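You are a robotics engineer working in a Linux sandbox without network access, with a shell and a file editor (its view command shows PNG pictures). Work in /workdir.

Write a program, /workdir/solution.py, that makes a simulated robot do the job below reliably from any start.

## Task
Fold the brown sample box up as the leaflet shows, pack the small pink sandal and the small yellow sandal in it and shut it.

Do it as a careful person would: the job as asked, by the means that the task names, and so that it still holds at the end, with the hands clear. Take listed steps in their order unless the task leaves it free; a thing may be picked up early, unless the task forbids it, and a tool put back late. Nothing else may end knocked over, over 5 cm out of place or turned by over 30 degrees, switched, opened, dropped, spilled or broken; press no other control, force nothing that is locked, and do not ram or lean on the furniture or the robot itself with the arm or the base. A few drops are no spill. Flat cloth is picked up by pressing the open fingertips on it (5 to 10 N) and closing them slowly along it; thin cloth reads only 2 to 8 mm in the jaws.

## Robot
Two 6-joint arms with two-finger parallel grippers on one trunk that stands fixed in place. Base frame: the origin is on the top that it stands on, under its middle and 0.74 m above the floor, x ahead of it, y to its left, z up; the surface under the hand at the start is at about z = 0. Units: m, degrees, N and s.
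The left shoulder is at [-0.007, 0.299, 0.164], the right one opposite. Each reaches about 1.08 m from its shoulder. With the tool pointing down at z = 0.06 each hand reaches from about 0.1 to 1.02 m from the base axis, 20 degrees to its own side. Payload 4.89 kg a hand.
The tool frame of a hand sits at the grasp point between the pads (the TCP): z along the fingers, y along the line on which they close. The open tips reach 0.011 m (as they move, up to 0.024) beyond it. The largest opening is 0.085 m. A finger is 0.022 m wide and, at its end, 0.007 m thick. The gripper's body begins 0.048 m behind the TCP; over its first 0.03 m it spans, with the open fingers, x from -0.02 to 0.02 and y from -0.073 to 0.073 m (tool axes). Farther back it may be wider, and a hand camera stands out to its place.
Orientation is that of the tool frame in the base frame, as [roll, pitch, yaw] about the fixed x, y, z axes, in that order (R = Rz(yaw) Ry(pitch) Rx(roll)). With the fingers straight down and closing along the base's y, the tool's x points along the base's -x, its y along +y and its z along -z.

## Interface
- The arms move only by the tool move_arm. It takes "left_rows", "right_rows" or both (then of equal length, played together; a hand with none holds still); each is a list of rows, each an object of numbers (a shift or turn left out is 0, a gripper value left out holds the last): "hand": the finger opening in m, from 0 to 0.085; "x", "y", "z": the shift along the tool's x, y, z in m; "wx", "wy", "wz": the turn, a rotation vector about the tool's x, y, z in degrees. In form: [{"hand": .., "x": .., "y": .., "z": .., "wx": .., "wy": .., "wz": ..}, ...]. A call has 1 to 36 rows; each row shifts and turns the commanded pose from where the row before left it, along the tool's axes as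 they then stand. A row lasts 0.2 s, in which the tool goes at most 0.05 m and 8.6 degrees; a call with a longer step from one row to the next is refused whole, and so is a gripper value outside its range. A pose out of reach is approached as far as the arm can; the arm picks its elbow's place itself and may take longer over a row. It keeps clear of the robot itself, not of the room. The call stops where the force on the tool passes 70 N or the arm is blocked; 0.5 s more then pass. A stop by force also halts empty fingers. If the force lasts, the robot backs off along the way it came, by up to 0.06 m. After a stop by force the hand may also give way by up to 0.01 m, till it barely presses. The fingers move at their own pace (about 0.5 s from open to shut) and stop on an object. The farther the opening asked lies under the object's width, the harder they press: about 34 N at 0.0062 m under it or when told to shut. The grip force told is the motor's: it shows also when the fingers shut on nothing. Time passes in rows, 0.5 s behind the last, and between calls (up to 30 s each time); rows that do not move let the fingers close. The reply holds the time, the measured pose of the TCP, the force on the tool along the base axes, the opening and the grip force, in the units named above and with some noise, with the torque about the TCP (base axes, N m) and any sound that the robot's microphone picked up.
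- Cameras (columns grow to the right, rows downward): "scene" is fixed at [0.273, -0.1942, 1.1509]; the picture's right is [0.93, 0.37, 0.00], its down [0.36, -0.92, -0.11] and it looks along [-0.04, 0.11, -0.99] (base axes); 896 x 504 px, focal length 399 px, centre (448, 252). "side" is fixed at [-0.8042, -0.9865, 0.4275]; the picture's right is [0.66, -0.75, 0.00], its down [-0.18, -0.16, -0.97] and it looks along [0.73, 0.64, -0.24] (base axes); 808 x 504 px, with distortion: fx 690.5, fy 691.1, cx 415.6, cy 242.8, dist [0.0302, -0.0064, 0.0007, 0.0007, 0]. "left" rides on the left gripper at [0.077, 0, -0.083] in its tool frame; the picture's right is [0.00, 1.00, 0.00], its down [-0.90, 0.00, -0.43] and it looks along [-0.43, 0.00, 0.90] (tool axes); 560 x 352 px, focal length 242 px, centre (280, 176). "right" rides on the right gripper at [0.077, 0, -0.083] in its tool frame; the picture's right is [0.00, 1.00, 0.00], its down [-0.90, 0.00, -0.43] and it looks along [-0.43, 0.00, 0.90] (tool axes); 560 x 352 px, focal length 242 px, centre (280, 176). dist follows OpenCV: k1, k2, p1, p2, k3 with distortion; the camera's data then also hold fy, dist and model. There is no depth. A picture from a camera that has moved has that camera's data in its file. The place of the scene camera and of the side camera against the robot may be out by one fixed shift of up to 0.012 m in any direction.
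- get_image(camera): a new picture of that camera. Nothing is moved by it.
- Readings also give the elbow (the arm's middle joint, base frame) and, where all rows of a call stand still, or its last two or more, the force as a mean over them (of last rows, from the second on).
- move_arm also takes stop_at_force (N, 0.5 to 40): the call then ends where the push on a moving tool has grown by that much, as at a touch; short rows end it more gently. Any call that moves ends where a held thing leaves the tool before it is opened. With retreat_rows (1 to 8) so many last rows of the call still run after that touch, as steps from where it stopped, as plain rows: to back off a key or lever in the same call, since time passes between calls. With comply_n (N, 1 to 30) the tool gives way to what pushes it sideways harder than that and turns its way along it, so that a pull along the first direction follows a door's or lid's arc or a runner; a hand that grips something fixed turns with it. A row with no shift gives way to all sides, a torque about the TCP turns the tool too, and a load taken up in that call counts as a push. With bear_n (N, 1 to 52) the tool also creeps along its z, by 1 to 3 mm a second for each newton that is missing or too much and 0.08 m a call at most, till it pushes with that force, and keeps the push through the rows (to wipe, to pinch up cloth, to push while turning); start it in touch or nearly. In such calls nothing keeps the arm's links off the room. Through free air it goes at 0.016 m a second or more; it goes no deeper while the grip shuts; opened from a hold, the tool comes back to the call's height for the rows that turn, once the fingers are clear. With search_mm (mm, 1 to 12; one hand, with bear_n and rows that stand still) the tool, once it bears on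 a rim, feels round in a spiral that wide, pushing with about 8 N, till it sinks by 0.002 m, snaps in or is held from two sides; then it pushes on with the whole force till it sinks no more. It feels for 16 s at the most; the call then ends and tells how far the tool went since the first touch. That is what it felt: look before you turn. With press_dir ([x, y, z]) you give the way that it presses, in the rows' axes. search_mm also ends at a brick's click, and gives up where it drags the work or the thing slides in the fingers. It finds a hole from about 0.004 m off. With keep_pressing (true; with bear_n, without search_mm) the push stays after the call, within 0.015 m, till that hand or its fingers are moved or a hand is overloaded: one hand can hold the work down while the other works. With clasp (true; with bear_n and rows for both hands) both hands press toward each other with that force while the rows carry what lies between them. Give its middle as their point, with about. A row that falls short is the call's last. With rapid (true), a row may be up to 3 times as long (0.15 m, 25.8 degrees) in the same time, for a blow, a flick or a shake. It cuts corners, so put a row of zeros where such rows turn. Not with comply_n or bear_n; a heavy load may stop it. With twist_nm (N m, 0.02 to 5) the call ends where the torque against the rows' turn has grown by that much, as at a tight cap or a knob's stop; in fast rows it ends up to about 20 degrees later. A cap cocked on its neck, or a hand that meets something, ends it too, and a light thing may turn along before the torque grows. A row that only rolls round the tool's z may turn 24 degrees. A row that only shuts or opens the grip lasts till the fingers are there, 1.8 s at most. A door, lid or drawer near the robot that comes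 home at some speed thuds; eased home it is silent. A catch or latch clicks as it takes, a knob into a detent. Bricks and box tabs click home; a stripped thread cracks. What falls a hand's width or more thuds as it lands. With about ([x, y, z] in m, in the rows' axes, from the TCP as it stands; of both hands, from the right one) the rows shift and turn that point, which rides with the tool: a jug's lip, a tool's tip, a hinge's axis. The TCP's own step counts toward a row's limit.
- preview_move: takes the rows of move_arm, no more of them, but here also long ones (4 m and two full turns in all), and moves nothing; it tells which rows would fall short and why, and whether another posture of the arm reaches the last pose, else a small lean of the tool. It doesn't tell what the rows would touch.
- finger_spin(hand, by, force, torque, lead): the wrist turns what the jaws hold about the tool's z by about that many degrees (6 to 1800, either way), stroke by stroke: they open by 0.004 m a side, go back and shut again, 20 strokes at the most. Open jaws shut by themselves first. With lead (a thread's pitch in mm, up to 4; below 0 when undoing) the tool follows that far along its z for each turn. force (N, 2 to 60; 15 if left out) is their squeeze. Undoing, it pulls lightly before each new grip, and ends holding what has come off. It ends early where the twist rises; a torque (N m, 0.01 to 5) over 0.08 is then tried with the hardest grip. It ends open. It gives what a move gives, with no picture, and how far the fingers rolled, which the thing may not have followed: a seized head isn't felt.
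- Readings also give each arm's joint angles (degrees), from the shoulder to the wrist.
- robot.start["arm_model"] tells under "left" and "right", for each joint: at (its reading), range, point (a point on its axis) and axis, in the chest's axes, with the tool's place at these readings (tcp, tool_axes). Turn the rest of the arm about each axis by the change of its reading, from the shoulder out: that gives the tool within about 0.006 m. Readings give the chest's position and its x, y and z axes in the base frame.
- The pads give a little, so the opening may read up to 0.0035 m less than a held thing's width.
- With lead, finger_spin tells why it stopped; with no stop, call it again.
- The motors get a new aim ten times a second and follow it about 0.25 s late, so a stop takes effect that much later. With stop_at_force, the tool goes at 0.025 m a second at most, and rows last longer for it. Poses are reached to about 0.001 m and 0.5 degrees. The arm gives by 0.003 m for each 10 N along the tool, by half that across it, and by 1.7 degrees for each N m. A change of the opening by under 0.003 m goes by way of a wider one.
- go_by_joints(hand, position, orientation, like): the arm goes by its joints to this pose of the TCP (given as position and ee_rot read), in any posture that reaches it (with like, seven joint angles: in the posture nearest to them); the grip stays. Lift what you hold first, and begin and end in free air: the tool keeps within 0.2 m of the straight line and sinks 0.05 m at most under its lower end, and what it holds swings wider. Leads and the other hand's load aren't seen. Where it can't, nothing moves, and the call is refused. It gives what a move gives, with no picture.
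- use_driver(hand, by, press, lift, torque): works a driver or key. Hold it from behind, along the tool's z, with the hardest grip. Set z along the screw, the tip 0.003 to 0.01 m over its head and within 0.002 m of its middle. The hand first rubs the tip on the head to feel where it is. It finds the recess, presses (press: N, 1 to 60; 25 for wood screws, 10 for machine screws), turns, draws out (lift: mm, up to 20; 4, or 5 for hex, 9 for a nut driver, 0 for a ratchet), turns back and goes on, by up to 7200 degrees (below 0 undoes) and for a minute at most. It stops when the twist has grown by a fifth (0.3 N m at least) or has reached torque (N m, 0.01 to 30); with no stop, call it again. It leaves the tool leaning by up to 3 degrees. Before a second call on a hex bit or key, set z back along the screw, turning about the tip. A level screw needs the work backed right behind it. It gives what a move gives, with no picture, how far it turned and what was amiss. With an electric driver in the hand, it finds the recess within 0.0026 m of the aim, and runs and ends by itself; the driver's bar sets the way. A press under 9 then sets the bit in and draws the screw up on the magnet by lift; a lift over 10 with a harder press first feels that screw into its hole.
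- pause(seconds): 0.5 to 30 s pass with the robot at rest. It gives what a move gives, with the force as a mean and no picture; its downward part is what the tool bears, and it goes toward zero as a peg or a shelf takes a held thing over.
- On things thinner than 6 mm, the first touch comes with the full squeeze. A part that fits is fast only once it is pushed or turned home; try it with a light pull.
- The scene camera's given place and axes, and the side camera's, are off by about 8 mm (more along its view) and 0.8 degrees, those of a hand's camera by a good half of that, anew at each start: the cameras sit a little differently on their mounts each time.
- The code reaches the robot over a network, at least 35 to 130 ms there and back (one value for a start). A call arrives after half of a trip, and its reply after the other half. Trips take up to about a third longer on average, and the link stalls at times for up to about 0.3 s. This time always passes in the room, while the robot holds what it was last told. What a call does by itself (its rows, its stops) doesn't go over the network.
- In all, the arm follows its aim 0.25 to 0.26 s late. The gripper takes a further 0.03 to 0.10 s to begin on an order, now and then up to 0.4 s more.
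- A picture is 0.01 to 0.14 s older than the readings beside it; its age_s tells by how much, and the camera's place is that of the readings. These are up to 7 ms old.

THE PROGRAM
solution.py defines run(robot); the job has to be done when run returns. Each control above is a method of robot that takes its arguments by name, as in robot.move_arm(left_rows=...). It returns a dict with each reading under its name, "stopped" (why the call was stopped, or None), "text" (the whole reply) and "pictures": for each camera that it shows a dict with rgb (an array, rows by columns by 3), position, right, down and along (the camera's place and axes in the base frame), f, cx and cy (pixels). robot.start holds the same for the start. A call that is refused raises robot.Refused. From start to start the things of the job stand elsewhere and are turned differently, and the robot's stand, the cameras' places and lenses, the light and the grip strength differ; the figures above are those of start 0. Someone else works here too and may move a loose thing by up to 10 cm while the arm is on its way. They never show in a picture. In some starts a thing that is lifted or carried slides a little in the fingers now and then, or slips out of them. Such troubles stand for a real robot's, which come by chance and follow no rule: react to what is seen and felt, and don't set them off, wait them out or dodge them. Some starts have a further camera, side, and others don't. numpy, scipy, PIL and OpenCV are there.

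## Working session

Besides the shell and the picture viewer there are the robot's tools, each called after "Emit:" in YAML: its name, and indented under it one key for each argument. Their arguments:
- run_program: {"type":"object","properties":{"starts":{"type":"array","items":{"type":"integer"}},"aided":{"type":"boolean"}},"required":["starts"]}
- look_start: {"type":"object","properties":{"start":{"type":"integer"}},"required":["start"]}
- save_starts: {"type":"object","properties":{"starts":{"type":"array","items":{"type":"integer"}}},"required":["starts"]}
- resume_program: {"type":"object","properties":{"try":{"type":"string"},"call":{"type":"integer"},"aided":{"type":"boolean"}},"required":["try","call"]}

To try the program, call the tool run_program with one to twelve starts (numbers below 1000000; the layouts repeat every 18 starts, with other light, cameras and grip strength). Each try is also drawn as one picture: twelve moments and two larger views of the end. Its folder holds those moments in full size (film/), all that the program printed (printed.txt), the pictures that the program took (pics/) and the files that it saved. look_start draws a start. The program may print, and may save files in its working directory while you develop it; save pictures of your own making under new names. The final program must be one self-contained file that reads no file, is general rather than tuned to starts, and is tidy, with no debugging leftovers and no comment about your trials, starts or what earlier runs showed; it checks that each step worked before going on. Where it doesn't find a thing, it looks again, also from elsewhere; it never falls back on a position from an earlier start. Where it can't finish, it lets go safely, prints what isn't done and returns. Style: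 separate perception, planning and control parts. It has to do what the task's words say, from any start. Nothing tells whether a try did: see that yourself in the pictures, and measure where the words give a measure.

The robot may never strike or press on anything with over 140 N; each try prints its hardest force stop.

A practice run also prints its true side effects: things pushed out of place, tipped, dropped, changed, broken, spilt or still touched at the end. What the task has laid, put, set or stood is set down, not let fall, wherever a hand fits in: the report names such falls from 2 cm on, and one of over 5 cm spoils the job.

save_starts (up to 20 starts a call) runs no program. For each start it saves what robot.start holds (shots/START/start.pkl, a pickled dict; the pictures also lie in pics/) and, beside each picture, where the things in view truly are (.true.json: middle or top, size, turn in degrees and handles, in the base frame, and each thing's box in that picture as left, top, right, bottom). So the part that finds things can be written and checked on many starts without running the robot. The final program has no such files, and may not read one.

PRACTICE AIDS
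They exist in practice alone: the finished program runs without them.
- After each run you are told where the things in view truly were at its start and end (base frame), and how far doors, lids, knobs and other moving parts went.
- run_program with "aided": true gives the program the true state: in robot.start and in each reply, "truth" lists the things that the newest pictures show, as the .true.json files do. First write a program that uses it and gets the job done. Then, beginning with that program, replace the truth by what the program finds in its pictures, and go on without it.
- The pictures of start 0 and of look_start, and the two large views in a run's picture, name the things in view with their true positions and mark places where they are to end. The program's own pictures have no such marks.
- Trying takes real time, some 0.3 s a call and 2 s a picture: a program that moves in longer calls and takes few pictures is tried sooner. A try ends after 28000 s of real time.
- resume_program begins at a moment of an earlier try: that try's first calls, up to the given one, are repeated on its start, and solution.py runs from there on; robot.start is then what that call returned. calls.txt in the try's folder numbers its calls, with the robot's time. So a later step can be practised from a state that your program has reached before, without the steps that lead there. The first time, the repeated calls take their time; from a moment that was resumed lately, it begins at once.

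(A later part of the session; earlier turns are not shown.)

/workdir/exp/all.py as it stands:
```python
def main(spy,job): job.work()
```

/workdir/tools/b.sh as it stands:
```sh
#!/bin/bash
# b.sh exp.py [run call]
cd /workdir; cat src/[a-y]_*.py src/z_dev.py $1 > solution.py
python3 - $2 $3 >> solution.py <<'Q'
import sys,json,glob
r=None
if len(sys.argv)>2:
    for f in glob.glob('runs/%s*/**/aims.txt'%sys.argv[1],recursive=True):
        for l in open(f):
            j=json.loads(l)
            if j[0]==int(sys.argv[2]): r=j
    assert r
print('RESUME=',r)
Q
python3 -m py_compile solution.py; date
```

Emit:
run_program:
  starts: [50,51,52,53,54,55,56,57,58]

```text
start 50: the program ran to its end; ended at 635 s after 372 calls; force stops 0; side effects: none; picture: runs/089_start50/film.png
truly, at the start (base frame, m): brown sample box middle [0.117, -0.242, 0.002], turned -162.0 degrees; small pink sandal middle [0.053, 0.178, 0.015], turned 76.0 degrees; brown sample box inside top [0.117, -0.243, 0.003], turned -162.0 degrees; small yellow sandal middle [0.184, 0.043, 0.015], turned -8.0 degrees; grey t-shirt middle [0.43, -0.019, 0.047]; folded teal t-shirt middle [0.467, -0.724, 0.029], turned -89.0 degrees; folded teal t-shirt middle [0.484, -0.719, 0.009], turned -91.0 degrees; box leaflet middle [0.638, -0.316, 0.133], turned -91.0 degrees; brown sample box left lid wing middle [0.303, -0.422, 0.002], turned to 0.0 degrees (shut 90.0, open 0.0); jewel stud middle [0.438, 0.234, 0.022], turned 0.0 degrees; brown sample box left front ear middle [0.205, -0.094, 0.002], turned to -0.0 degrees (shut 90.0, open 0.0); brown sample box left side middle [0.241, -0.201, 0.002], turned to 0.0 degrees (shut 90.0, open 0.0); brown sample box lid flap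 middle [0.221, -0.557, 0.002], turned to 0.0 degrees (shut 90.0, open 0.0); bent shank middle [0.257, 0.212, 0.035], turned 0.0 degrees; brown sample box left back ear middle [0.276, -0.307, 0.002], turned to 0.0 degrees (shut 90.0, open 0.0); brown sample box lid middle [0.188, -0.456, 0.002], turned to 0.0 degrees (shut 90.0, open 0.0)
truly, at the end (base frame, m): brown sample box middle [0.19, -0.129, 0.002], turned -143.0 degrees; small pink sandal middle [0.166, -0.154, 0.018], turned -54.0 degrees; small yellow sandal middle [0.218, -0.11, 0.018], turned 126.0 degrees; brown sample box wall top middle [0.14, -0.062, 0.06], turned to 80.4 degrees (shut 90.0, open 0.0); brown sample box lid middle [0.195, -0.134, 0.059], turned to 92.6 degrees (shut 90.0, open 0.0); brown sample box back wall middle [0.243, -0.199, 0.031], turned to 87.9 degrees (shut 90.0, open 0.0); brown sample box front wall middle [0.138, -0.059, 0.031], turned to 89.6 degrees (shut 90.0, open 0.0); brown sample box inner wall middle [0.143, -0.065, 0.032], turned to 98.8 degrees (shut 90.0, open 0.0); brown sample box lid flap middle [0.145, -0.068, 0.033], turned to 87.2 degrees (shut 90.0, open 0.0); brown sample box left back ear middle [0.298, -0.152, 0.031], turned to 89.7 degrees (shut 90.0, open 0.0); brown sample box left front ear middle [0.198, -0.019, 0.031], turned to 89.6 degrees (shut 90.0, open 0.0); brown sample box left lid wing middle [0.27, -0.073, 0.036], turned to 89.8 degrees (shut 90.0, open 0.0); brown sample box left side middle [0.272, -0.068, 0.031], turned to 90.1 degrees (shut 90.0, open 0.0); brown sample box right front ear middle [0.082, -0.105, 0.031], turned to 89.6 degrees (shut 90.0, open 0.0); brown sample box right side middle [0.109, -0.19, 0.031],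 turned to 89.4 degrees (shut 90.0, open 0.0); grey t-shirt middle [0.43, -0.019, 0.047]
truly, parts that move: brown sample box left lid wing turns from 90 (shut) to 0 (open) degrees: 0 at the start, 0 to 172 on the way, 89.8 at the end; brown sample box left front ear turns from 90 (shut) to 0 (open) degrees: -0 at the start, -78.8 to 160.9 on the way, 89.6 at the end; brown sample box left side turns from 90 (shut) to 0 (open) degrees: 0 at the start, 0 to 161.6 on the way, 90.1 at the end; brown sample box lid flap turns from 90 (shut) to 0 (open) degrees: 0 at the start, -0.2 to 123 on the way, 87.2 at the end; brown sample box left back ear turns from 90 (shut) to 0 (open) degrees: 0 at the start, -78.8 to 160.6 on the way, 89.7 at the end; brown sample box lid turns from 90 (shut) to 0 (open) degrees: 0 at the start, -1.1 to 92.6 on the way, 92.6 at the end; brown sample box front wall turns from 90 (shut) to 0 (open) degrees: -0 at the start, -2.6 to 90.5 on the way, 89.6 at the end; brown sample box back wall turns from 90 (shut) to 0 (open) degrees: -0 at the start, -4.7 to 90.5 on the way, 87.9 at the end
The box is folded, packed and shut.

start 51: the program ran to its end; ended at 644 s after 370 calls; force stops 0; side effects: none; picture: runs/089_start51/film.png
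truly, at the start (base frame, m): brown sample box middle [0.144, -0.241, 0.002], turned -178.0 degrees; small pink sandal middle [0.056, 0.183, 0.015], turned -45.0 degrees; brown sample box inside top [0.144, -0.243, 0.003], turned -178.0 degrees; small yellow sandal middle [0.132, 0.032, 0.015], turned 17.0 degrees; grey t-shirt middle [0.43, -0.019, 0.047]; folded teal t-shirt middle [0.467, -0.724, 0.029], turned -89.0 degrees; folded teal t-shirt middle [0.484, -0.719, 0.009], turned -91.0 degrees; brown sample box left front ear middle [0.269, -0.123, 0.002], turned to -0.0 degrees (shut 90.0, open 0.0); brown sample box left side middle [0.274, -0.236, 0.002], turned to 0.0 degrees (shut 90.0, open 0.0); bent shank middle [0.257, 0.212, 0.035], turned 0.0 degrees; box leaflet middle [0.614, -0.333, 0.133], turned -89.0 degrees; brown sample box inner wall middle [0.136, -0.061, 0.002], turned to -0.0 degrees (shut 90.0, open 0.0); brown sample box wall top middle [0.138, -0.093, 0.002], turned to -0.0 degrees (shut 90.0, open 0.0); brown sample box front wall middle [0.139, -0.125, 0.002], turned to -0.0 degrees (shut 90.0, open 0.0); jewel stud middle [0.438, 0.234, 0.022], turned 0.0 degrees; brown sample box left lid wing middle [0.273, -0.466, 0.002], turned to 0.0 degrees (shut 90.0, open 0.0)
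truly, at the end (base frame, m): brown sample box middle [0.19, -0.132, 0.002], turned -144.0 degrees; small pink sandal middle [0.162, -0.151, 0.018], turned 126.0 degrees; small yellow sandal middle [0.216, -0.112, 0.018], turned -54.0 degrees; brown sample box wall top middle [0.14, -0.064, 0.06], turned to 80.8 degrees (shut 90.0, open 0.0); brown sample box lid middle [0.194, -0.137, 0.058], turned to 93.1 degrees (shut 90.0, open 0.0); brown sample box back wall middle [0.242, -0.202, 0.031], turned to 87.9 degrees (shut 90.0, open 0.0); brown sample box front wall middle [0.138, -0.062, 0.031], turned to 89.6 degrees (shut 90.0, open 0.0); brown sample box inner wall middle [0.143, -0.068, 0.032], turned to 98.4 degrees (shut 90.0, open 0.0); brown sample box lid flap middle [0.145, -0.071, 0.032], turned to 86.8 degrees (shut 90.0, open 0.0); brown sample box left back ear middle [0.298, -0.156, 0.031], turned to 89.5 degrees (shut 90.0, open 0.0); brown sample box left front ear middle [0.198, -0.022, 0.031], turned to 89.6 degrees (shut 90.0, open 0.0); brown sample box left lid wing middle [0.27, -0.077, 0.035], turned to 90.4 degrees (shut 90.0, open 0.0); brown sample box right back ear middle [0.181, -0.242, 0.031], turned to 89.7 degrees (shut 90.0, open 0.0); brown sample box left side middle [0.272, -0.071, 0.031], turned to 89.9 degrees (shut 90.0, open 0.0); brown sample box right front ear middle [0.082, -0.108, 0.031], turned to 89.6 degrees (shut 90.0, open 0.0); brown sample box right lid wing middle [0.115, -0.192, 0.035], turned to 91.6 degrees (shut 90.0, open 0.0)
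truly, parts that move: brown sample box left front ear turns from 90 (shut) to 0 (open) degrees: -0 at the start, -78.9 to 160.5 on the way, 89.6 at the end; brown sample box left side turns from 90 (shut) to 0 (open) degrees: 0 at the start, 0 to 161.8 on the way, 89.9 at the end; brown sample box inner wall turns from 90 (shut) to 0 (open) degrees: -0 at the start, -0 to 130.3 on the way, 98.4 at the end; brown sample box wall top turns from 90 (shut) to 0 (open) degrees: -0 at the start, -0.6 to 80.9 on the way, 80.8 at the end; brown sample box front wall turns from 90 (shut) to 0 (open) degrees: -0 at the start, -5.5 to 90.5 on the way, 89.6 at the end; brown sample box left lid wing turns from 90 (shut) to 0 (open) degrees: 0 at the start, 0 to 172 on the way, 90.4 at the end; brown sample box back wall turns from 90 (shut) to 0 (open) degrees: -0 at the start, -4.6 to 90.5 on the way, 87.9 at the end; brown sample box left back ear turns from 90 (shut) to 0 (open) degrees: 0 at the start, -78.9 to 159.6 on the way, 89.5 at the end
The box is folded, packed and shut.

start 52: the program ran to its end; ended at 676 s after 393 calls; force stops 0; side effects: none; picture: runs/089_start52/film.png
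truly, at the start (base frame, m): brown sample box middle [0.077, -0.189, 0.002], turned 169.0 degrees; small pink sandal middle [0.054, 0.188, 0.015], turned -176.0 degrees; brown sample box inside top [0.077, -0.191, 0.003], turned 169.0 degrees; small yellow sandal middle [0.171, 0.072, 0.015], turned -11.0 degrees; grey t-shirt middle [0.43, -0.019, 0.047]; folded teal t-shirt middle [0.467, -0.724, 0.029], turned -89.0 degrees; folded teal t-shirt middle [0.484, -0.719, 0.009], turned -91.0 degrees; brown sample box left front ear middle [0.227, -0.105, 0.002], turned to -0.0 degrees (shut 90.0, open 0.0); jewel stud middle [0.438, 0.234, 0.022], turned 0.0 degrees; box leaflet middle [0.622, -0.329, 0.133], turned -89.0 degrees; bent shank middle [0.257, 0.212, 0.035], turned 0.0 degrees; brown sample box left lid wing middle [0.149, -0.438, 0.002], turned to 0.0 degrees (shut 90.0, open 0.0); tall silver strap middle [0.47, 0.302, 0.034], turned 0.0 degrees; brown sample box left side middle [0.205, -0.215, 0.002], turned to 0.0 degrees (shut 90.0, open 0.0); low glitter strap middle [0.524, 0.302, 0.025], turned 0.0 degrees; blue t-shirt middle [0.125, -0.739, 0.047]
truly, at the end (base frame, m): brown sample box middle [0.191, -0.128, 0.002], turned -144.0 degrees; small pink sandal middle [0.218, -0.109, 0.018], turned 125.0 degrees; small yellow sandal middle [0.164, -0.15, 0.018], turned -54.0 degrees; brown sample box wall top middle [0.142, -0.061, 0.06], turned to 81.1 degrees (shut 90.0, open 0.0); brown sample box lid middle [0.195, -0.134, 0.059], turned to 92.7 degrees (shut 90.0, open 0.0); brown sample box back wall middle [0.243, -0.199, 0.031], turned to 87.9 degrees (shut 90.0, open 0.0); brown sample box front wall middle [0.14, -0.058, 0.031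], turned to 89.6 degrees (shut 90.0, open 0.0); brown sample box inner wall middle [0.144, -0.064, 0.032], turned to 98.1 degrees (shut 90.0, open 0.0); brown sample box lid flap middle [0.146, -0.068, 0.033], turned to 87.2 degrees (shut 90.0, open 0.0); brown sample box left back ear middle [0.298, -0.153, 0.03], turned to 89.5 degrees (shut 90.0, open 0.0); brown sample box left front ear middle [0.2, -0.018, 0.03], turned to 89.6 degrees (shut 90.0, open 0.0); brown sample box left lid wing middle [0.271, -0.074, 0.036], turned to 90.7 degrees (shut 90.0, open 0.0); brown sample box right back ear middle [0.182, -0.238, 0.031], turned to 89.7 degrees (shut 90.0, open 0.0); brown sample box left side middle [0.273, -0.068, 0.031], turned to 90.4 degrees (shut 90.0, open 0.0); brown sample box right front ear middle [0.083, -0.104, 0.031], turned to 89.6 degrees (shut 90.0, open 0.0); brown sample box right lid wing middle [0.115, -0.188, 0.036], turned to 92.0 degrees (shut 90.0, open 0.0)
truly, parts that move: brown sample box left front ear turns from 90 (shut) to 0 (open) degrees: -0 at the start, -78.5 to 160.7 on the way, 89.6 at the end; brown sample box left lid wing turns from 90 (shut) to 0 (open) degrees: 0 at the start, 0 to 172 on the way, 90.7 at the end; brown sample box left side turns from 90 (shut) to 0 (open) degrees: 0 at the start, 0 to 161.4 on the way, 90.4 at the end; brown sample box front wall turns from 90 (shut) to 0 (open) degrees: -0 at the start, -5.9 to 90.5 on the way, 89.6 at the end; brown sample box back wall turns from 90 (shut) to 0 (open) degrees: -0 at the start, -5.1 to 90.6 on the way, 87.9 at the end; brown sample box wall top turns from 90 (shut) to 0 (open) degrees: -0 at the start, -0.7 to 81.2 on the way, 81.1 at the end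; brown sample box left back ear turns from 90 (shut) to 0 (open) degrees: 0 at the start, -78.4 to 159.9 on the way, 89.5 at the end; brown sample box right side turns from 90 (shut) to 0 (open) degrees: -0 at the start, -0 to 162.1 on the way, 88.8 at the end
Trouble with the step 'turn an ear in': the yellow sandal isn't where it was
The box is folded, packed and shut.

start 53: the program ran to its end; ended at 632 s after 386 calls; force stops 0; side effects: none; picture: runs/089_start53/film.png
truly, at the start (base frame, m): brown sample box middle [0.21, -0.27, 0.002], turned 178.0 degrees; small pink sandal middle [0.059, 0.162, 0.015], turned 145.0 degrees; brown sample box inside top [0.21, -0.272, 0.003], turned 178.0 degrees; small yellow sandal middle [0.156, 0.005, 0.015], turned 15.0 degrees; grey t-shirt middle [0.43, -0.019, 0.047]; brown sample box left front ear middle [0.345, -0.162, 0.002], turned to -0.0 degrees (shut 90.0, open 0.0); box leaflet middle [0.636, -0.298, 0.133], turned -93.0 degrees; brown sample box left lid wing middle [0.322, -0.504, 0.002], turned to 0.0 degrees (shut 90.0, open 0.0); brown sample box left back ear middle [0.337, -0.387, 0.002], turned to 0.0 degrees (shut 90.0, open 0.0); folded teal t-shirt middle [0.467, -0.724, 0.029], turned -89.0 degrees; brown sample box left side middle [0.341, -0.275, 0.002], turned to 0.0 degrees (shut 90.0, open 0.0); folded teal t-shirt middle [0.484, -0.719, 0.009], turned -91.0 degrees; brown sample box inner wall middle [0.217, -0.09, 0.002], turned to -0.0 degrees (shut 90.0, open 0.0); brown sample box wall top middle [0.216, -0.122, 0.002], turned to -0.0 degrees (shut 90.0, open 0.0); brown sample box front wall middle [0.214, -0.155, 0.002], turned to -0.0 degrees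 (shut 90.0, open 0.0); brown sample box lid middle [0.203, -0.496, 0.002], turned to 0.0 degrees (shut 90.0, open 0.0)
truly, at the end (base frame, m): brown sample box middle [0.19, -0.131, 0.002], turned -144.0 degrees; brown sample box inside top [0.191, -0.132, 0.003], turned -144.0 degrees; small yellow sandal middle [0.165, -0.153, 0.018], turned 126.0 degrees; brown sample box wall top middle [0.141, -0.064, 0.06], turned to 81.6 degrees (shut 90.0, open 0.0); brown sample box lid middle [0.195, -0.137, 0.059], turned to 92.7 degrees (shut 90.0, open 0.0); brown sample box back wall middle [0.242, -0.201, 0.031], turned to 87.9 degrees (shut 90.0, open 0.0); brown sample box front wall middle [0.139, -0.061, 0.031], turned to 89.6 degrees (shut 90.0, open 0.0); brown sample box inner wall middle [0.143, -0.067, 0.032], turned to 97.6 degrees (shut 90.0, open 0.0); brown sample box lid flap middle [0.146, -0.07, 0.033], turned to 87.2 degrees (shut 90.0, open 0.0); brown sample box left back ear middle [0.298, -0.155, 0.03], turned to 89.5 degrees (shut 90.0, open 0.0); brown sample box left front ear middle [0.199, -0.021, 0.03], turned to 89.6 degrees (shut 90.0, open 0.0); brown sample box left lid wing middle [0.271, -0.076, 0.036], turned to 90.2 degrees (shut 90.0, open 0.0); brown sample box left side middle [0.272, -0.071, 0.031], turned to 90.4 degrees (shut 90.0, open 0.0); brown sample box right front ear middle [0.083, -0.107, 0.031], turned to 89.6 degrees (shut 90.0, open 0.0); brown sample box right side middle [0.108, -0.191, 0.031], turned to 89.4 degrees (shut 90.0, open 0.0); grey t-shirt middle [0.43, -0.019, 0.047]
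truly, parts that move: brown sample box left front ear turns from 90 (shut) to 0 (open) degrees: -0 at the start, -78.8 to 160.6 on the way, 89.6 at the end; brown sample box left lid wing turns from 90 (shut) to 0 (open) degrees: 0 at the start, 0 to 172 on the way, 90.2 at the end; brown sample box left back ear turns from 90 (shut) to 0 (open) degrees: 0 at the start, -78.9 to 159.4 on the way, 89.5 at the end; brown sample box left side turns from 90 (shut) to 0 (open) degrees: 0 at the start, 0 to 161.9 on the way, 90.4 at the end; brown sample box inner wall turns from 90 (shut) to 0 (open) degrees: -0 at the start, -0 to 130.4 on the way, 97.6 at the end; brown sample box wall top turns from 90 (shut) to 0 (open) degrees: -0 at the start, -0.6 to 82.1 on the way, 81.6 at the end; brown sample box front wall turns from 90 (shut) to 0 (open) degrees: -0 at the start, -4.8 to 90.5 on the way, 89.6 at the end; brown sample box lid turns from 90 (shut) to 0 (open) degrees: 0 at the start, -0.6 to 92.7 on the way, 92.7 at the end
The box is folded, packed and shut.

start 54: the program ran to its end; ended at 611 s after 370 calls; force stops 0; side effects: none; picture: runs/089_start54/film.png
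truly, at the start (base frame, m): brown sample box middle [0.153, -0.208, 0.002], turned -178.0 degrees; small pink sandal middle [0.058, 0.243, 0.015], turned 25.0 degrees; brown sample box inside top [0.153, -0.21, 0.003], turned -178.0 degrees; small yellow sandal middle [0.193, 0.066, 0.015], turned -149.0 degrees; grey t-shirt middle [0.43, -0.019, 0.047]; box leaflet middle [0.609, -0.33, 0.133], turned -93.0 degrees; jewel stud middle [0.438, 0.234, 0.022], turned 0.0 degrees; brown sample box left front ear middle [0.28, -0.092, 0.002], turned to -0.0 degrees (shut 90.0, open 0.0); folded teal t-shirt middle [0.467, -0.724, 0.029], turned -89.0 degrees; brown sample box left lid wing middle [0.28, -0.434, 0.002], turned to 0.0 degrees (shut 90.0, open 0.0); folded teal t-shirt middle [0.484, -0.719, 0.009], turned -91.0 degrees; tall silver strap middle [0.47, 0.302, 0.034], turned 0.0 degrees; bent shank middle [0.257, 0.212, 0.035], turned 0.0 degrees; low glitter strap middle [0.524, 0.302, 0.025], turned 0.0 degrees; brown sample box left back ear middle [0.287, -0.317, 0.002], turned to 0.0 degrees (shut 90.0, open 0.0); brown sample box left side middle [0.284, -0.204, 0.002], turned to 0.0 degrees (shut 90.0, open 0.0)
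truly, at the end (base frame, m): brown sample box middle [0.189, -0.133, 0.002], turned -144.0 degrees; small pink sandal middle [0.213, -0.114, 0.018], turned -55.0 degrees; brown sample box inside top [0.19, -0.134, 0.003], turned -144.0 degrees; small yellow sandal middle [0.165, -0.155, 0.018], turned 127.0 degrees; brown sample box wall top middle [0.14, -0.065, 0.06], turned to 82.3 degrees (shut 90.0, open 0.0); brown sample box lid middle [0.193, -0.139, 0.058], turned to 92.8 degrees (shut 90.0, open 0.0); brown sample box front wall middle [0.138, -0.063, 0.031], turned to 89.6 degrees (shut 90.0, open 0.0); brown sample box back wall middle [0.24, -0.204, 0.031], turned to 87.9 degrees (shut 90.0, open 0.0); brown sample box inner wall middle [0.142, -0.069, 0.032], turned to 96.9 degrees (shut 90.0, open 0.0); brown sample box lid flap middle [0.145, -0.072, 0.033], turned to 87.0 degrees (shut 90.0, open 0.0); brown sample box left back ear middle [0.296, -0.158, 0.031], turned to 89.5 degrees (shut 90.0, open 0.0); brown sample box left front ear middle [0.198, -0.023, 0.031], turned to 89.6 degrees (shut 90.0, open 0.0); brown sample box left lid wing middle [0.269, -0.079, 0.036], turned to 90.9 degrees (shut 90.0, open 0.0); brown sample box right back ear middle [0.179, -0.243, 0.031], turned to 89.7 degrees (shut 90.0, open 0.0); brown sample box right front ear middle [0.081, -0.108, 0.031], turned to 89.6 degrees (shut 90.0, open 0.0); brown sample box left side middle [0.271, -0.073, 0.031], turned to 89.8 degrees (shut 90.0, open 0.0)
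truly, parts that move: brown sample box left front ear turns from 90 (shut) to 0 (open) degrees: -0 at the start, -78.9 to 160.3 on the way, 89.6 at the end; brown sample box left lid wing turns from 90 (shut) to 0 (open) degrees: 0 at the start, 0 to 172 on the way, 90.9 at the end; brown sample box left back ear turns from 90 (shut) to 0 (open) degrees: 0 at the start, -78.8 to 159.5 on the way, 89.5 at the end; brown sample box left side turns from 90 (shut) to 0 (open) degrees: 0 at the start, 0 to 161.9 on the way, 89.8 at the end; brown sample box front wall turns from 90 (shut) to 0 (open) degrees: -0 at the start, -4.6 to 90.5 on the way, 89.6 at the end; brown sample box wall top turns from 90 (shut) to 0 (open) degrees: -0 at the start, -0.5 to 82.4 on the way, 82.3 at the end; brown sample box back wall turns from 90 (shut) to 0 (open) degrees: -0 at the start, -3.8 to 90.5 on the way, 87.9 at the end; brown sample box inner wall turns from 90 (shut) to 0 (open) degrees: -0 at the start, -0 to 110.9 on the way, 96.9 at the end
The box is folded, packed and shut.

start 55: the program ran to its end; ended at 677 s after 387 calls; force stops 0; side effects: none; picture: runs/089_start55/film.png
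truly, at the start (base frame, m): brown sample box middle [0.108, -0.205, 0.002], turned 173.0 degrees; small pink sandal middle [0.107, 0.219, 0.015], turned 37.0 degrees; brown sample box inside top [0.108, -0.207, 0.003], turned 173.0 degrees; small yellow sandal middle [0.143, 0.078, 0.015], turned -32.0 degrees; grey t-shirt middle [0.43, 0.031, 0.047]; box leaflet middle [0.63, -0.261, 0.133], turned -90.0 degrees; folded teal t-shirt middle [0.467, -0.674, 0.029], turned -89.0 degrees; brown sample box left front ear middle [0.251, -0.109, 0.002], turned to -0.0 degrees (shut 90.0, open 0.0); folded teal t-shirt middle [0.484, -0.669, 0.009], turned -91.0 degrees; brown sample box left lid wing middle [0.2, -0.448, 0.002], turned to 0.0 degrees (shut 90.0, open 0.0); brown sample box left back ear middle [0.225, -0.333, 0.002], turned to 0.0 degrees (shut 90.0, open 0.0); brown sample box left side middle [0.238, -0.221, 0.002], turned to 0.0 degrees (shut 90.0, open 0.0); brown sample box inner wall middle [0.129, -0.027, 0.002], turned to -0.0 degrees (shut 90.0, open 0.0); brown sample box lid middle [0.082, -0.43, 0.002], turned to 0.0 degrees (shut 90.0, open 0.0); brown sample box wall top middle [0.126, -0.058, 0.002], turned to -0.0 degrees (shut 90.0, open 0.0); brown sample box front wall middle [0.122, -0.09, 0.002], turned to -0.0 degrees (shut 90.0, open 0.0)
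truly, at the end (base frame, m): brown sample box middle [0.193, -0.131, 0.002], turned -143.0 degrees; brown sample box inside top [0.194, -0.132, 0.003], turned -143.0 degrees; small yellow sandal middle [0.165, -0.151, 0.018], turned 126.0 degrees; brown sample box wall top middle [0.143, -0.064, 0.06], turned to 83.2 degrees (shut 90.0, open 0.0); brown sample box lid middle [0.197, -0.137, 0.058], turned to 93.1 degrees (shut 90.0, open 0.0); brown sample box back wall middle [0.245, -0.201, 0.031], turned to 87.9 degrees (shut 90.0, open 0.0); brown sample box front wall middle [0.141, -0.061, 0.031], turned to 89.6 degrees (shut 90.0, open 0.0); brown sample box inner wall middle [0.145, -0.067, 0.032], turned to 96.0 degrees (shut 90.0, open 0.0); brown sample box lid flap middle [0.148, -0.071, 0.032], turned to 86.8 degrees (shut 90.0, open 0.0); brown sample box left back ear middle [0.3, -0.155, 0.03], turned to 89.5 degrees (shut 90.0, open 0.0); brown sample box left front ear middle [0.201, -0.021, 0.03], turned to 89.6 degrees (shut 90.0, open 0.0); brown sample box left lid wing middle [0.273, -0.076, 0.035], turned to 90.3 degrees (shut 90.0, open 0.0); brown sample box left side middle [0.274, -0.07, 0.031], turned to 90.1 degrees (shut 90.0, open 0.0); brown sample box right side middle [0.111, -0.192, 0.031], turned to 89.4 degrees (shut 90.0, open 0.0); grey t-shirt middle [0.43, 0.031, 0.047]; bent shank middle [0.257, 0.262, 0.035], turned 0.0 degrees
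truly, parts that move: brown sample box left front ear turns from 90 (shut) to 0 (open) degrees: -0 at the start, -78.8 to 159.5 on the way, 89.6 at the end; brown sample box left lid wing turns from 90 (shut) to 0 (open) degrees: 0 at the start, 0 to 172 on the way, 90.3 at the end; brown sample box left back ear turns from 90 (shut) to 0 (open) degrees: 0 at the start, -78.8 to 159.6 on the way, 89.5 at the end; brown sample box left side turns from 90 (shut) to 0 (open) degrees: 0 at the start, 0 to 161.6 on the way, 90.1 at the end; brown sample box inner wall turns from 90 (shut) to 0 (open) degrees: -0 at the start, -0 to 129.7 on the way, 96 at the end; brown sample box lid turns from 90 (shut) to 0 (open) degrees: 0 at the start, -1.1 to 93.1 on the way, 93.1 at the end; brown sample box wall top turns from 90 (shut) to 0 (open) degrees: -0 at the start, -0.6 to 83.3 on the way, 83.2 at the end; brown sample box front wall turns from 90 (shut) to 0 (open) degrees: -0 at the start, -5.7 to 90.5 on the way, 89.6 at the end
Trouble with the step 'fold the left side up': the left hand was stopped (fell short)
The box is folded, packed and shut.

start 56: the program ran to its end; ended at 575 s after 370 calls; force stops 0; side effects: none; picture: runs/089_start56/film.png
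truly, at the start (base frame, m): brown sample box middle [0.231, -0.219, 0.002], turned -142.0 degrees; small pink sandal middle [0.132, 0.197, 0.015], turned 99.0 degrees; brown sample box inside top [0.232, -0.221, 0.003], turned -142.0 degrees; small yellow sandal middle [0.154, 0.043, 0.015], turned -4.0 degrees; grey t-shirt middle [0.43, -0.019, 0.047]; brown sample box left side middle [0.334, -0.139, 0.002], turned to 0.0 degrees (shut 90.0, open 0.0); box leaflet middle [0.614, -0.329, 0.133], turned -86.0 degrees; brown sample box left back ear middle [0.403, -0.228, 0.002], turned to 0.0 degrees (shut 90.0, open 0.0); brown sample box left front ear middle [0.265, -0.05, 0.002], turned to -0.0 degrees (shut 90.0, open 0.0); jewel stud middle [0.438, 0.234, 0.022], turned 0.0 degrees; brown sample box lid flap middle [0.434, -0.482, 0.002], turned to 0.0 degrees (shut 90.0, open 0.0); brown sample box left lid wing middle [0.466, -0.328, 0.002], turned to 0.0 degrees (shut 90.0, open 0.0); bent shank middle [0.257, 0.212, 0.035], turned 0.0 degrees; folded teal t-shirt middle [0.467, -0.724, 0.029], turned -89.0 degrees; tall silver strap middle [0.47, 0.302, 0.034], turned 0.0 degrees; folded teal t-shirt middle [0.484, -0.719, 0.009], turned -91.0 degrees
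truly, at the end (base frame, m): brown sample box middle [0.191, -0.131, 0.002], turned -143.0 degrees; small pink sandal middle [0.156, 0.255, 0.015], turned 98.0 degrees; brown sample box inside top [0.192, -0.133, 0.003], turned -143.0 degrees; small yellow sandal middle [0.045, 0.134, 0.015], turned -150.0 degrees; brown sample box left lid wing middle [0.383, -0.225, 0.102], turned to 90.6 degrees (shut 90.0, open 0.0); brown sample box wall top middle [0.14, -0.065, 0.06], turned to 82.6 degrees (shut 90.0, open 0.0); brown sample box inner wall middle [0.143, -0.068, 0.032], turned to 96.7 degrees (shut 90.0, open 0.0); brown sample box front wall middle [0.138, -0.062, 0.031], turned to 89.6 degrees (shut 90.0, open 0.0); brown sample box lid flap middle [0.351, -0.343, 0.152], turned to 61.2 degrees (shut 90.0, open 0.0); brown sample box right front ear middle [0.082, -0.109, 0.031], turned to 89.6 degrees (shut 90.0, open 0.0); brown sample box left front ear middle [0.198, -0.021, 0.031], turned to 89.6 degrees (shut 90.0, open 0.0); brown sample box lid middle [0.312, -0.292, 0.081], turned to -0.6 degrees (shut 90.0, open 0.0); brown sample box right side middle [0.109, -0.193, 0.031], turned to 88.8 degrees (shut 90.0, open 0.0); brown sample box left side middle [0.272, -0.07, 0.031], turned to 90.0 degrees (shut 90.0, open 0.0); brown sample box right back ear middle [0.182, -0.24, 0.031], turned to 92.7 degrees (shut 90.0, open 0.0); brown sample box left back ear middle [0.297, -0.153, 0.031], turned to 93.5 degrees (shut 90.0, open 0.0)
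truly, parts that move: brown sample box left side turns from 90 (shut) to 0 (open) degrees: 0 at the start, 0 to 161.8 on the way, 90 at the end; brown sample box left back ear turns from 90 (shut) to 0 (open) degrees: 0 at the start, -78.8 to 160.2 on the way, 93.5 at the end; brown sample box left front ear turns from 90 (shut) to 0 (open) degrees: -0 at the start, -78.9 to 160.5 on the way, 89.6 at the end; brown sample box lid flap turns from 90 (shut) to 0 (open) degrees: 0 at the start, -0.2 to 119.6 on the way, 61.2 at the end; brown sample box left lid wing turns from 90 (shut) to 0 (open) degrees: 0 at the start, 0 to 172 on the way, 90.6 at the end; brown sample box lid turns from 90 (shut) to 0 (open) degrees: 0 at the start, -0.6 to 12.6 on the way, -0.6 at the end; brown sample box front wall turns from 90 (shut) to 0 (open) degrees: -0 at the start, -5.3 to 90.5 on the way, 89.6 at the end; brown sample box wall top turns from 90 (shut) to 0 (open) degrees: -0 at the start, -0.5 to 83.3 on the way, 82.6 at the end
Trouble with the step 'pack the pink sandal': no room to put the pink sandal aside
Trouble with the step 'pack the pink sandal': no room to put the pink sandal aside
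Trouble with the step 'pack the pink sandal': no room to put the pink sandal aside
Trouble with the step 'pack the pink sandal': no room to put the pink sandal aside
Trouble with the step 'pack the pink sandal': no room to put the pink sandal aside
Trouble with the step 'pack the pink sandal': no room to put the pink sandal aside
Trouble with the step 'pack the pink sandal': no room to put the pink sandal aside
Trouble with the step 'pack the pink sandal': no room to put the pink sandal aside
Not done: pack the pink sandal, and the steps after it.

start 57: the program ran to its end; ended at 57 s after 47 calls; force stops 0; side effects: none; picture: runs/089_start57/film.png
truly, at the start (base frame, m): brown sample box middle [0.137, -0.218, 0.002], turned 159.0 degrees; small pink sandal middle [0.102, 0.17, 0.015], turned -8.0 degrees; brown sample box inside top [0.136, -0.22, 0.003], turned 159.0 degrees; small yellow sandal middle [0.138, 0.055, 0.015], turned -23.0 degrees; grey t-shirt middle [0.43, -0.019, 0.047]; folded teal t-shirt middle [0.467, -0.724, 0.029], turned -89.0 degrees; folded teal t-shirt middle [0.484, -0.719, 0.009], turned -91.0 degrees; brown sample box left front ear middle [0.299, -0.159, 0.002], turned to -0.0 degrees (shut 90.0, open 0.0); box leaflet middle [0.645, -0.304, 0.133], turned -92.0 degrees; jewel stud middle [0.438, 0.234, 0.022], turned 0.0 degrees; brown sample box inner wall middle [0.201, -0.05, 0.002], turned to -0.0 degrees (shut 90.0, open 0.0); brown sample box wall top middle [0.189, -0.08, 0.002], turned to -0.0 degrees (shut 90.0, open 0.0); bent shank middle [0.257, 0.212, 0.035], turned 0.0 degrees; brown sample box front wall middle [0.178, -0.11, 0.002], turned to -0.0 degrees (shut 90.0, open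 0.0); tall silver strap middle [0.47, 0.302, 0.034], turned 0.0 degrees; brown sample box left side middle [0.259, -0.265, 0.002], turned to 0.0 degrees (shut 90.0, open 0.0)
truly, at the end (base frame, m): brown sample box middle [0.137, -0.218, 0.002], turned 159.0 degrees; small pink sandal middle [0.102, 0.17, 0.015], turned -8.0 degrees; brown sample box inside top [0.136, -0.22, 0.003], turned 159.0 degrees; small yellow sandal middle [0.138, 0.055, 0.015], turned -23.0 degrees; bent shank middle [0.257, 0.212, 0.035], turned 0.0 degrees; right footbed middle [0.311, 0.294, 0.033], turned 0.0 degrees; brown sample box inner wall middle [0.201, -0.05, 0.002], turned to -0.0 degrees (shut 90.0, open 0.0); brown sample box wall top middle [0.189, -0.08, 0.002], turned to -0.0 degrees (shut 90.0, open 0.0); brown sample box right front ear middle [0.055, -0.067, 0.002], turned to -0.0 degrees (shut 90.0, open 0.0); brown sample box front wall middle [0.178, -0.11, 0.002], turned to -0.0 degrees (shut 90.0, open 0.0); jewel stud middle [0.438, 0.234, 0.022], turned 0.0 degrees; grey t-shirt middle [0.43, -0.019, 0.047]; right slotted sole middle [0.311, 0.405, 0.033], turned 0.0 degrees; tall silver strap middle [0.47, 0.302, 0.034], turned 0.0 degrees; brown sample box left front ear middle [0.299, -0.159, 0.002], turned to -0.0 degrees (shut 90.0, open 0.0); brown sample box right side middle [0.015, -0.172, 0.002], turned to 0.0 degrees (shut 90.0, open 0.0)
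truly, parts that move: brown sample box left front ear turns from 90 (shut) to 0 (open) degrees: -0 at the start, -0 to -0 on the way, -0 at the end; brown sample box inner wall turns from 90 (shut) to 0 (open) degrees: -0 at the start, -0 to -0 on the way, -0 at the end; brown sample box wall top turns from 90 (shut) to 0 (open) degrees: -0 at the start, -0 to -0 on the way, -0 at the end; brown sample box front wall turns from 90 (shut) to 0 (open) degrees: -0 at the start, -0 to -0 on the way, -0 at the end; brown sample box left side turns from 90 (shut) to 0 (open) degrees: 0 at the start, 0 to 0 on the way, 0 at the end; brown sample box right side turns from 90 (shut) to 0 (open) degrees: 0 at the start, 0 to 0 on the way, 0 at the end; brown sample box back wall turns from 90 (shut) to 0 (open) degrees: -0 at the start, -0 to -0 on the way, -0 at the end; brown sample box right front ear turns from 90 (shut) to 0 (open) degrees: -0 at the start, -0 to -0 on the way, -0 at the end
Trouble with the step 'fold the left side up': no room to put the yellow sandal aside
Trouble with the step 'fold the left side up': no room to put the yellow sandal aside
Trouble with the step 'fold the left side up': no room to put the yellow sandal aside
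Trouble with the step 'fold the left side up': no room to put the yellow sandal aside
Trouble with the step 'fold the left side up': no room to put the yellow sandal aside
Trouble with the step 'fold the left side up': no room to put the yellow sandal aside
Trouble with the step 'fold the left side up': no room to put the yellow sandal aside
Trouble with the step 'fold the left side up': no room to put the yellow sandal aside
Not done: fold the left side up, and the steps after it.

start 58: the program ran to its end; ended at 676 s after 422 calls; force stops 1, the hardest at 70 N; side effects: none; picture: runs/089_start58/film.png
truly, at the start (base frame, m): brown sample box middle [0.184, -0.26, 0.002], turned 173.0 degrees; small pink sandal middle [0.038, 0.195, 0.015], turned 5.0 degrees; brown sample box inside top [0.184, -0.262, 0.003], turned 173.0 degrees; small yellow sandal middle [0.106, 0.099, 0.015], turned -174.0 degrees; folded teal t-shirt middle [0.467, -0.724, 0.029], turned -89.0 degrees; folded teal t-shirt middle [0.484, -0.719, 0.009], turned -91.0 degrees; grey t-shirt middle [0.43, -0.019, 0.047]; brown sample box left front ear middle [0.327, -0.165, 0.002], turned to -0.0 degrees (shut 90.0, open 0.0); brown sample box left lid wing middle [0.274, -0.503, 0.002], turned to 0.0 degrees (shut 90.0, open 0.0); brown sample box inner wall middle [0.206, -0.082, 0.002], turned to -0.0 degrees (shut 90.0, open 0.0); brown sample box wall top middle [0.202, -0.113, 0.002], turned to -0.0 degrees (shut 90.0, open 0.0); brown sample box front wall middle [0.198, -0.146, 0.002], turned to -0.0 degrees (shut 90.0, open 0.0); brown sample box left back ear middle [0.299, -0.388, 0.002], turned to 0.0 degrees (shut 90.0, open 0.0); brown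 sample box left side middle [0.313, -0.277, 0.002], turned to 0.0 degrees (shut 90.0, open 0.0); box leaflet middle [0.626, -0.286, 0.133], turned -88.0 degrees; bent shank middle [0.258, 0.212, 0.035], turned 0.0 degrees
truly, at the end (base frame, m): brown sample box middle [0.194, -0.131, 0.002], turned -142.0 degrees; small pink sandal middle [0.226, -0.111, 0.018], turned -52.0 degrees; small yellow sandal middle [0.17, -0.155, 0.018], turned 128.0 degrees; brown sample box wall top middle [0.142, -0.065, 0.06], turned to 81.9 degrees (shut 90.0, open 0.0); brown sample box lid middle [0.198, -0.137, 0.059], turned to 92.1 degrees (shut 90.0, open 0.0); brown sample box front wall middle [0.14, -0.063, 0.031], turned to 89.6 degrees (shut 90.0, open 0.0); brown sample box back wall middle [0.247, -0.201, 0.031], turned to 88.0 degrees (shut 90.0, open 0.0); brown sample box lid flap middle [0.147, -0.072, 0.035], turned to 87.7 degrees (shut 90.0, open 0.0); brown sample box inner wall middle [0.145, -0.068, 0.032], turned to 97.3 degrees (shut 90.0, open 0.0); brown sample box left back ear middle [0.301, -0.152, 0.031], turned to 91.3 degrees (shut 90.0, open 0.0); brown sample box left front ear middle [0.2, -0.021, 0.031], turned to 89.6 degrees (shut 90.0, open 0.0); brown sample box left lid wing middle [0.272, -0.075, 0.037], turned to 89.8 degrees (shut 90.0, open 0.0); brown sample box right back ear middle [0.187, -0.241, 0.031], turned to 91.4 degrees (shut 90.0, open 0.0); brown sample box right front ear middle [0.085, -0.11, 0.031], turned to 89.6 degrees (shut 90.0, open 0.0); brown sample box left side middle [0.274, -0.069, 0.031], turned to 89.8 degrees (shut 90.0, open 0.0); brown sample box right lid wing middle [0.12, -0.193, 0.037], turned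 to 92.1 degrees (shut 90.0, open 0.0)
truly, parts that move: brown sample box left front ear turns from 90 (shut) to 0 (open) degrees: -0 at the start, -78.9 to 161.2 on the way, 89.6 at the end; brown sample box left lid wing turns from 90 (shut) to 0 (open) degrees: 0 at the start, 0 to 172 on the way, 89.8 at the end; brown sample box inner wall turns from 90 (shut) to 0 (open) degrees: -0 at the start, -0 to 128.1 on the way, 97.3 at the end; brown sample box wall top turns from 90 (shut) to 0 (open) degrees: -0 at the start, -0.4 to 82.4 on the way, 81.9 at the end; brown sample box front wall turns from 90 (shut) to 0 (open) degrees: -0 at the start, -4.1 to 90.5 on the way, 89.6 at the end; brown sample box left back ear turns from 90 (shut) to 0 (open) degrees: 0 at the start, -78.8 to 159.5 on the way, 91.3 at the end; brown sample box left side turns from 90 (shut) to 0 (open) degrees: 0 at the start, 0 to 161.8 on the way, 89.8 at the end; brown sample box back wall turns from 90 (shut) to 0 (open) degrees: -0 at the start, -4.1 to 90.5 on the way, 88 at the end
The box is folded, packed and shut.
```

```bash
cd /workdir; cp solution.py old/final_v1.py; tools/b.sh exp/all.py; grep -n -i "stop\|force" runs/089_start58/calls.txt | head -5 | cut -c1-250; sed -n 1,3p runs/089_start58/calls.txt | cut -c1-250
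```

```text
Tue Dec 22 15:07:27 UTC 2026
1 0.1 s get_image
2 0.2 s get_image
3 0.2 s get_image
```

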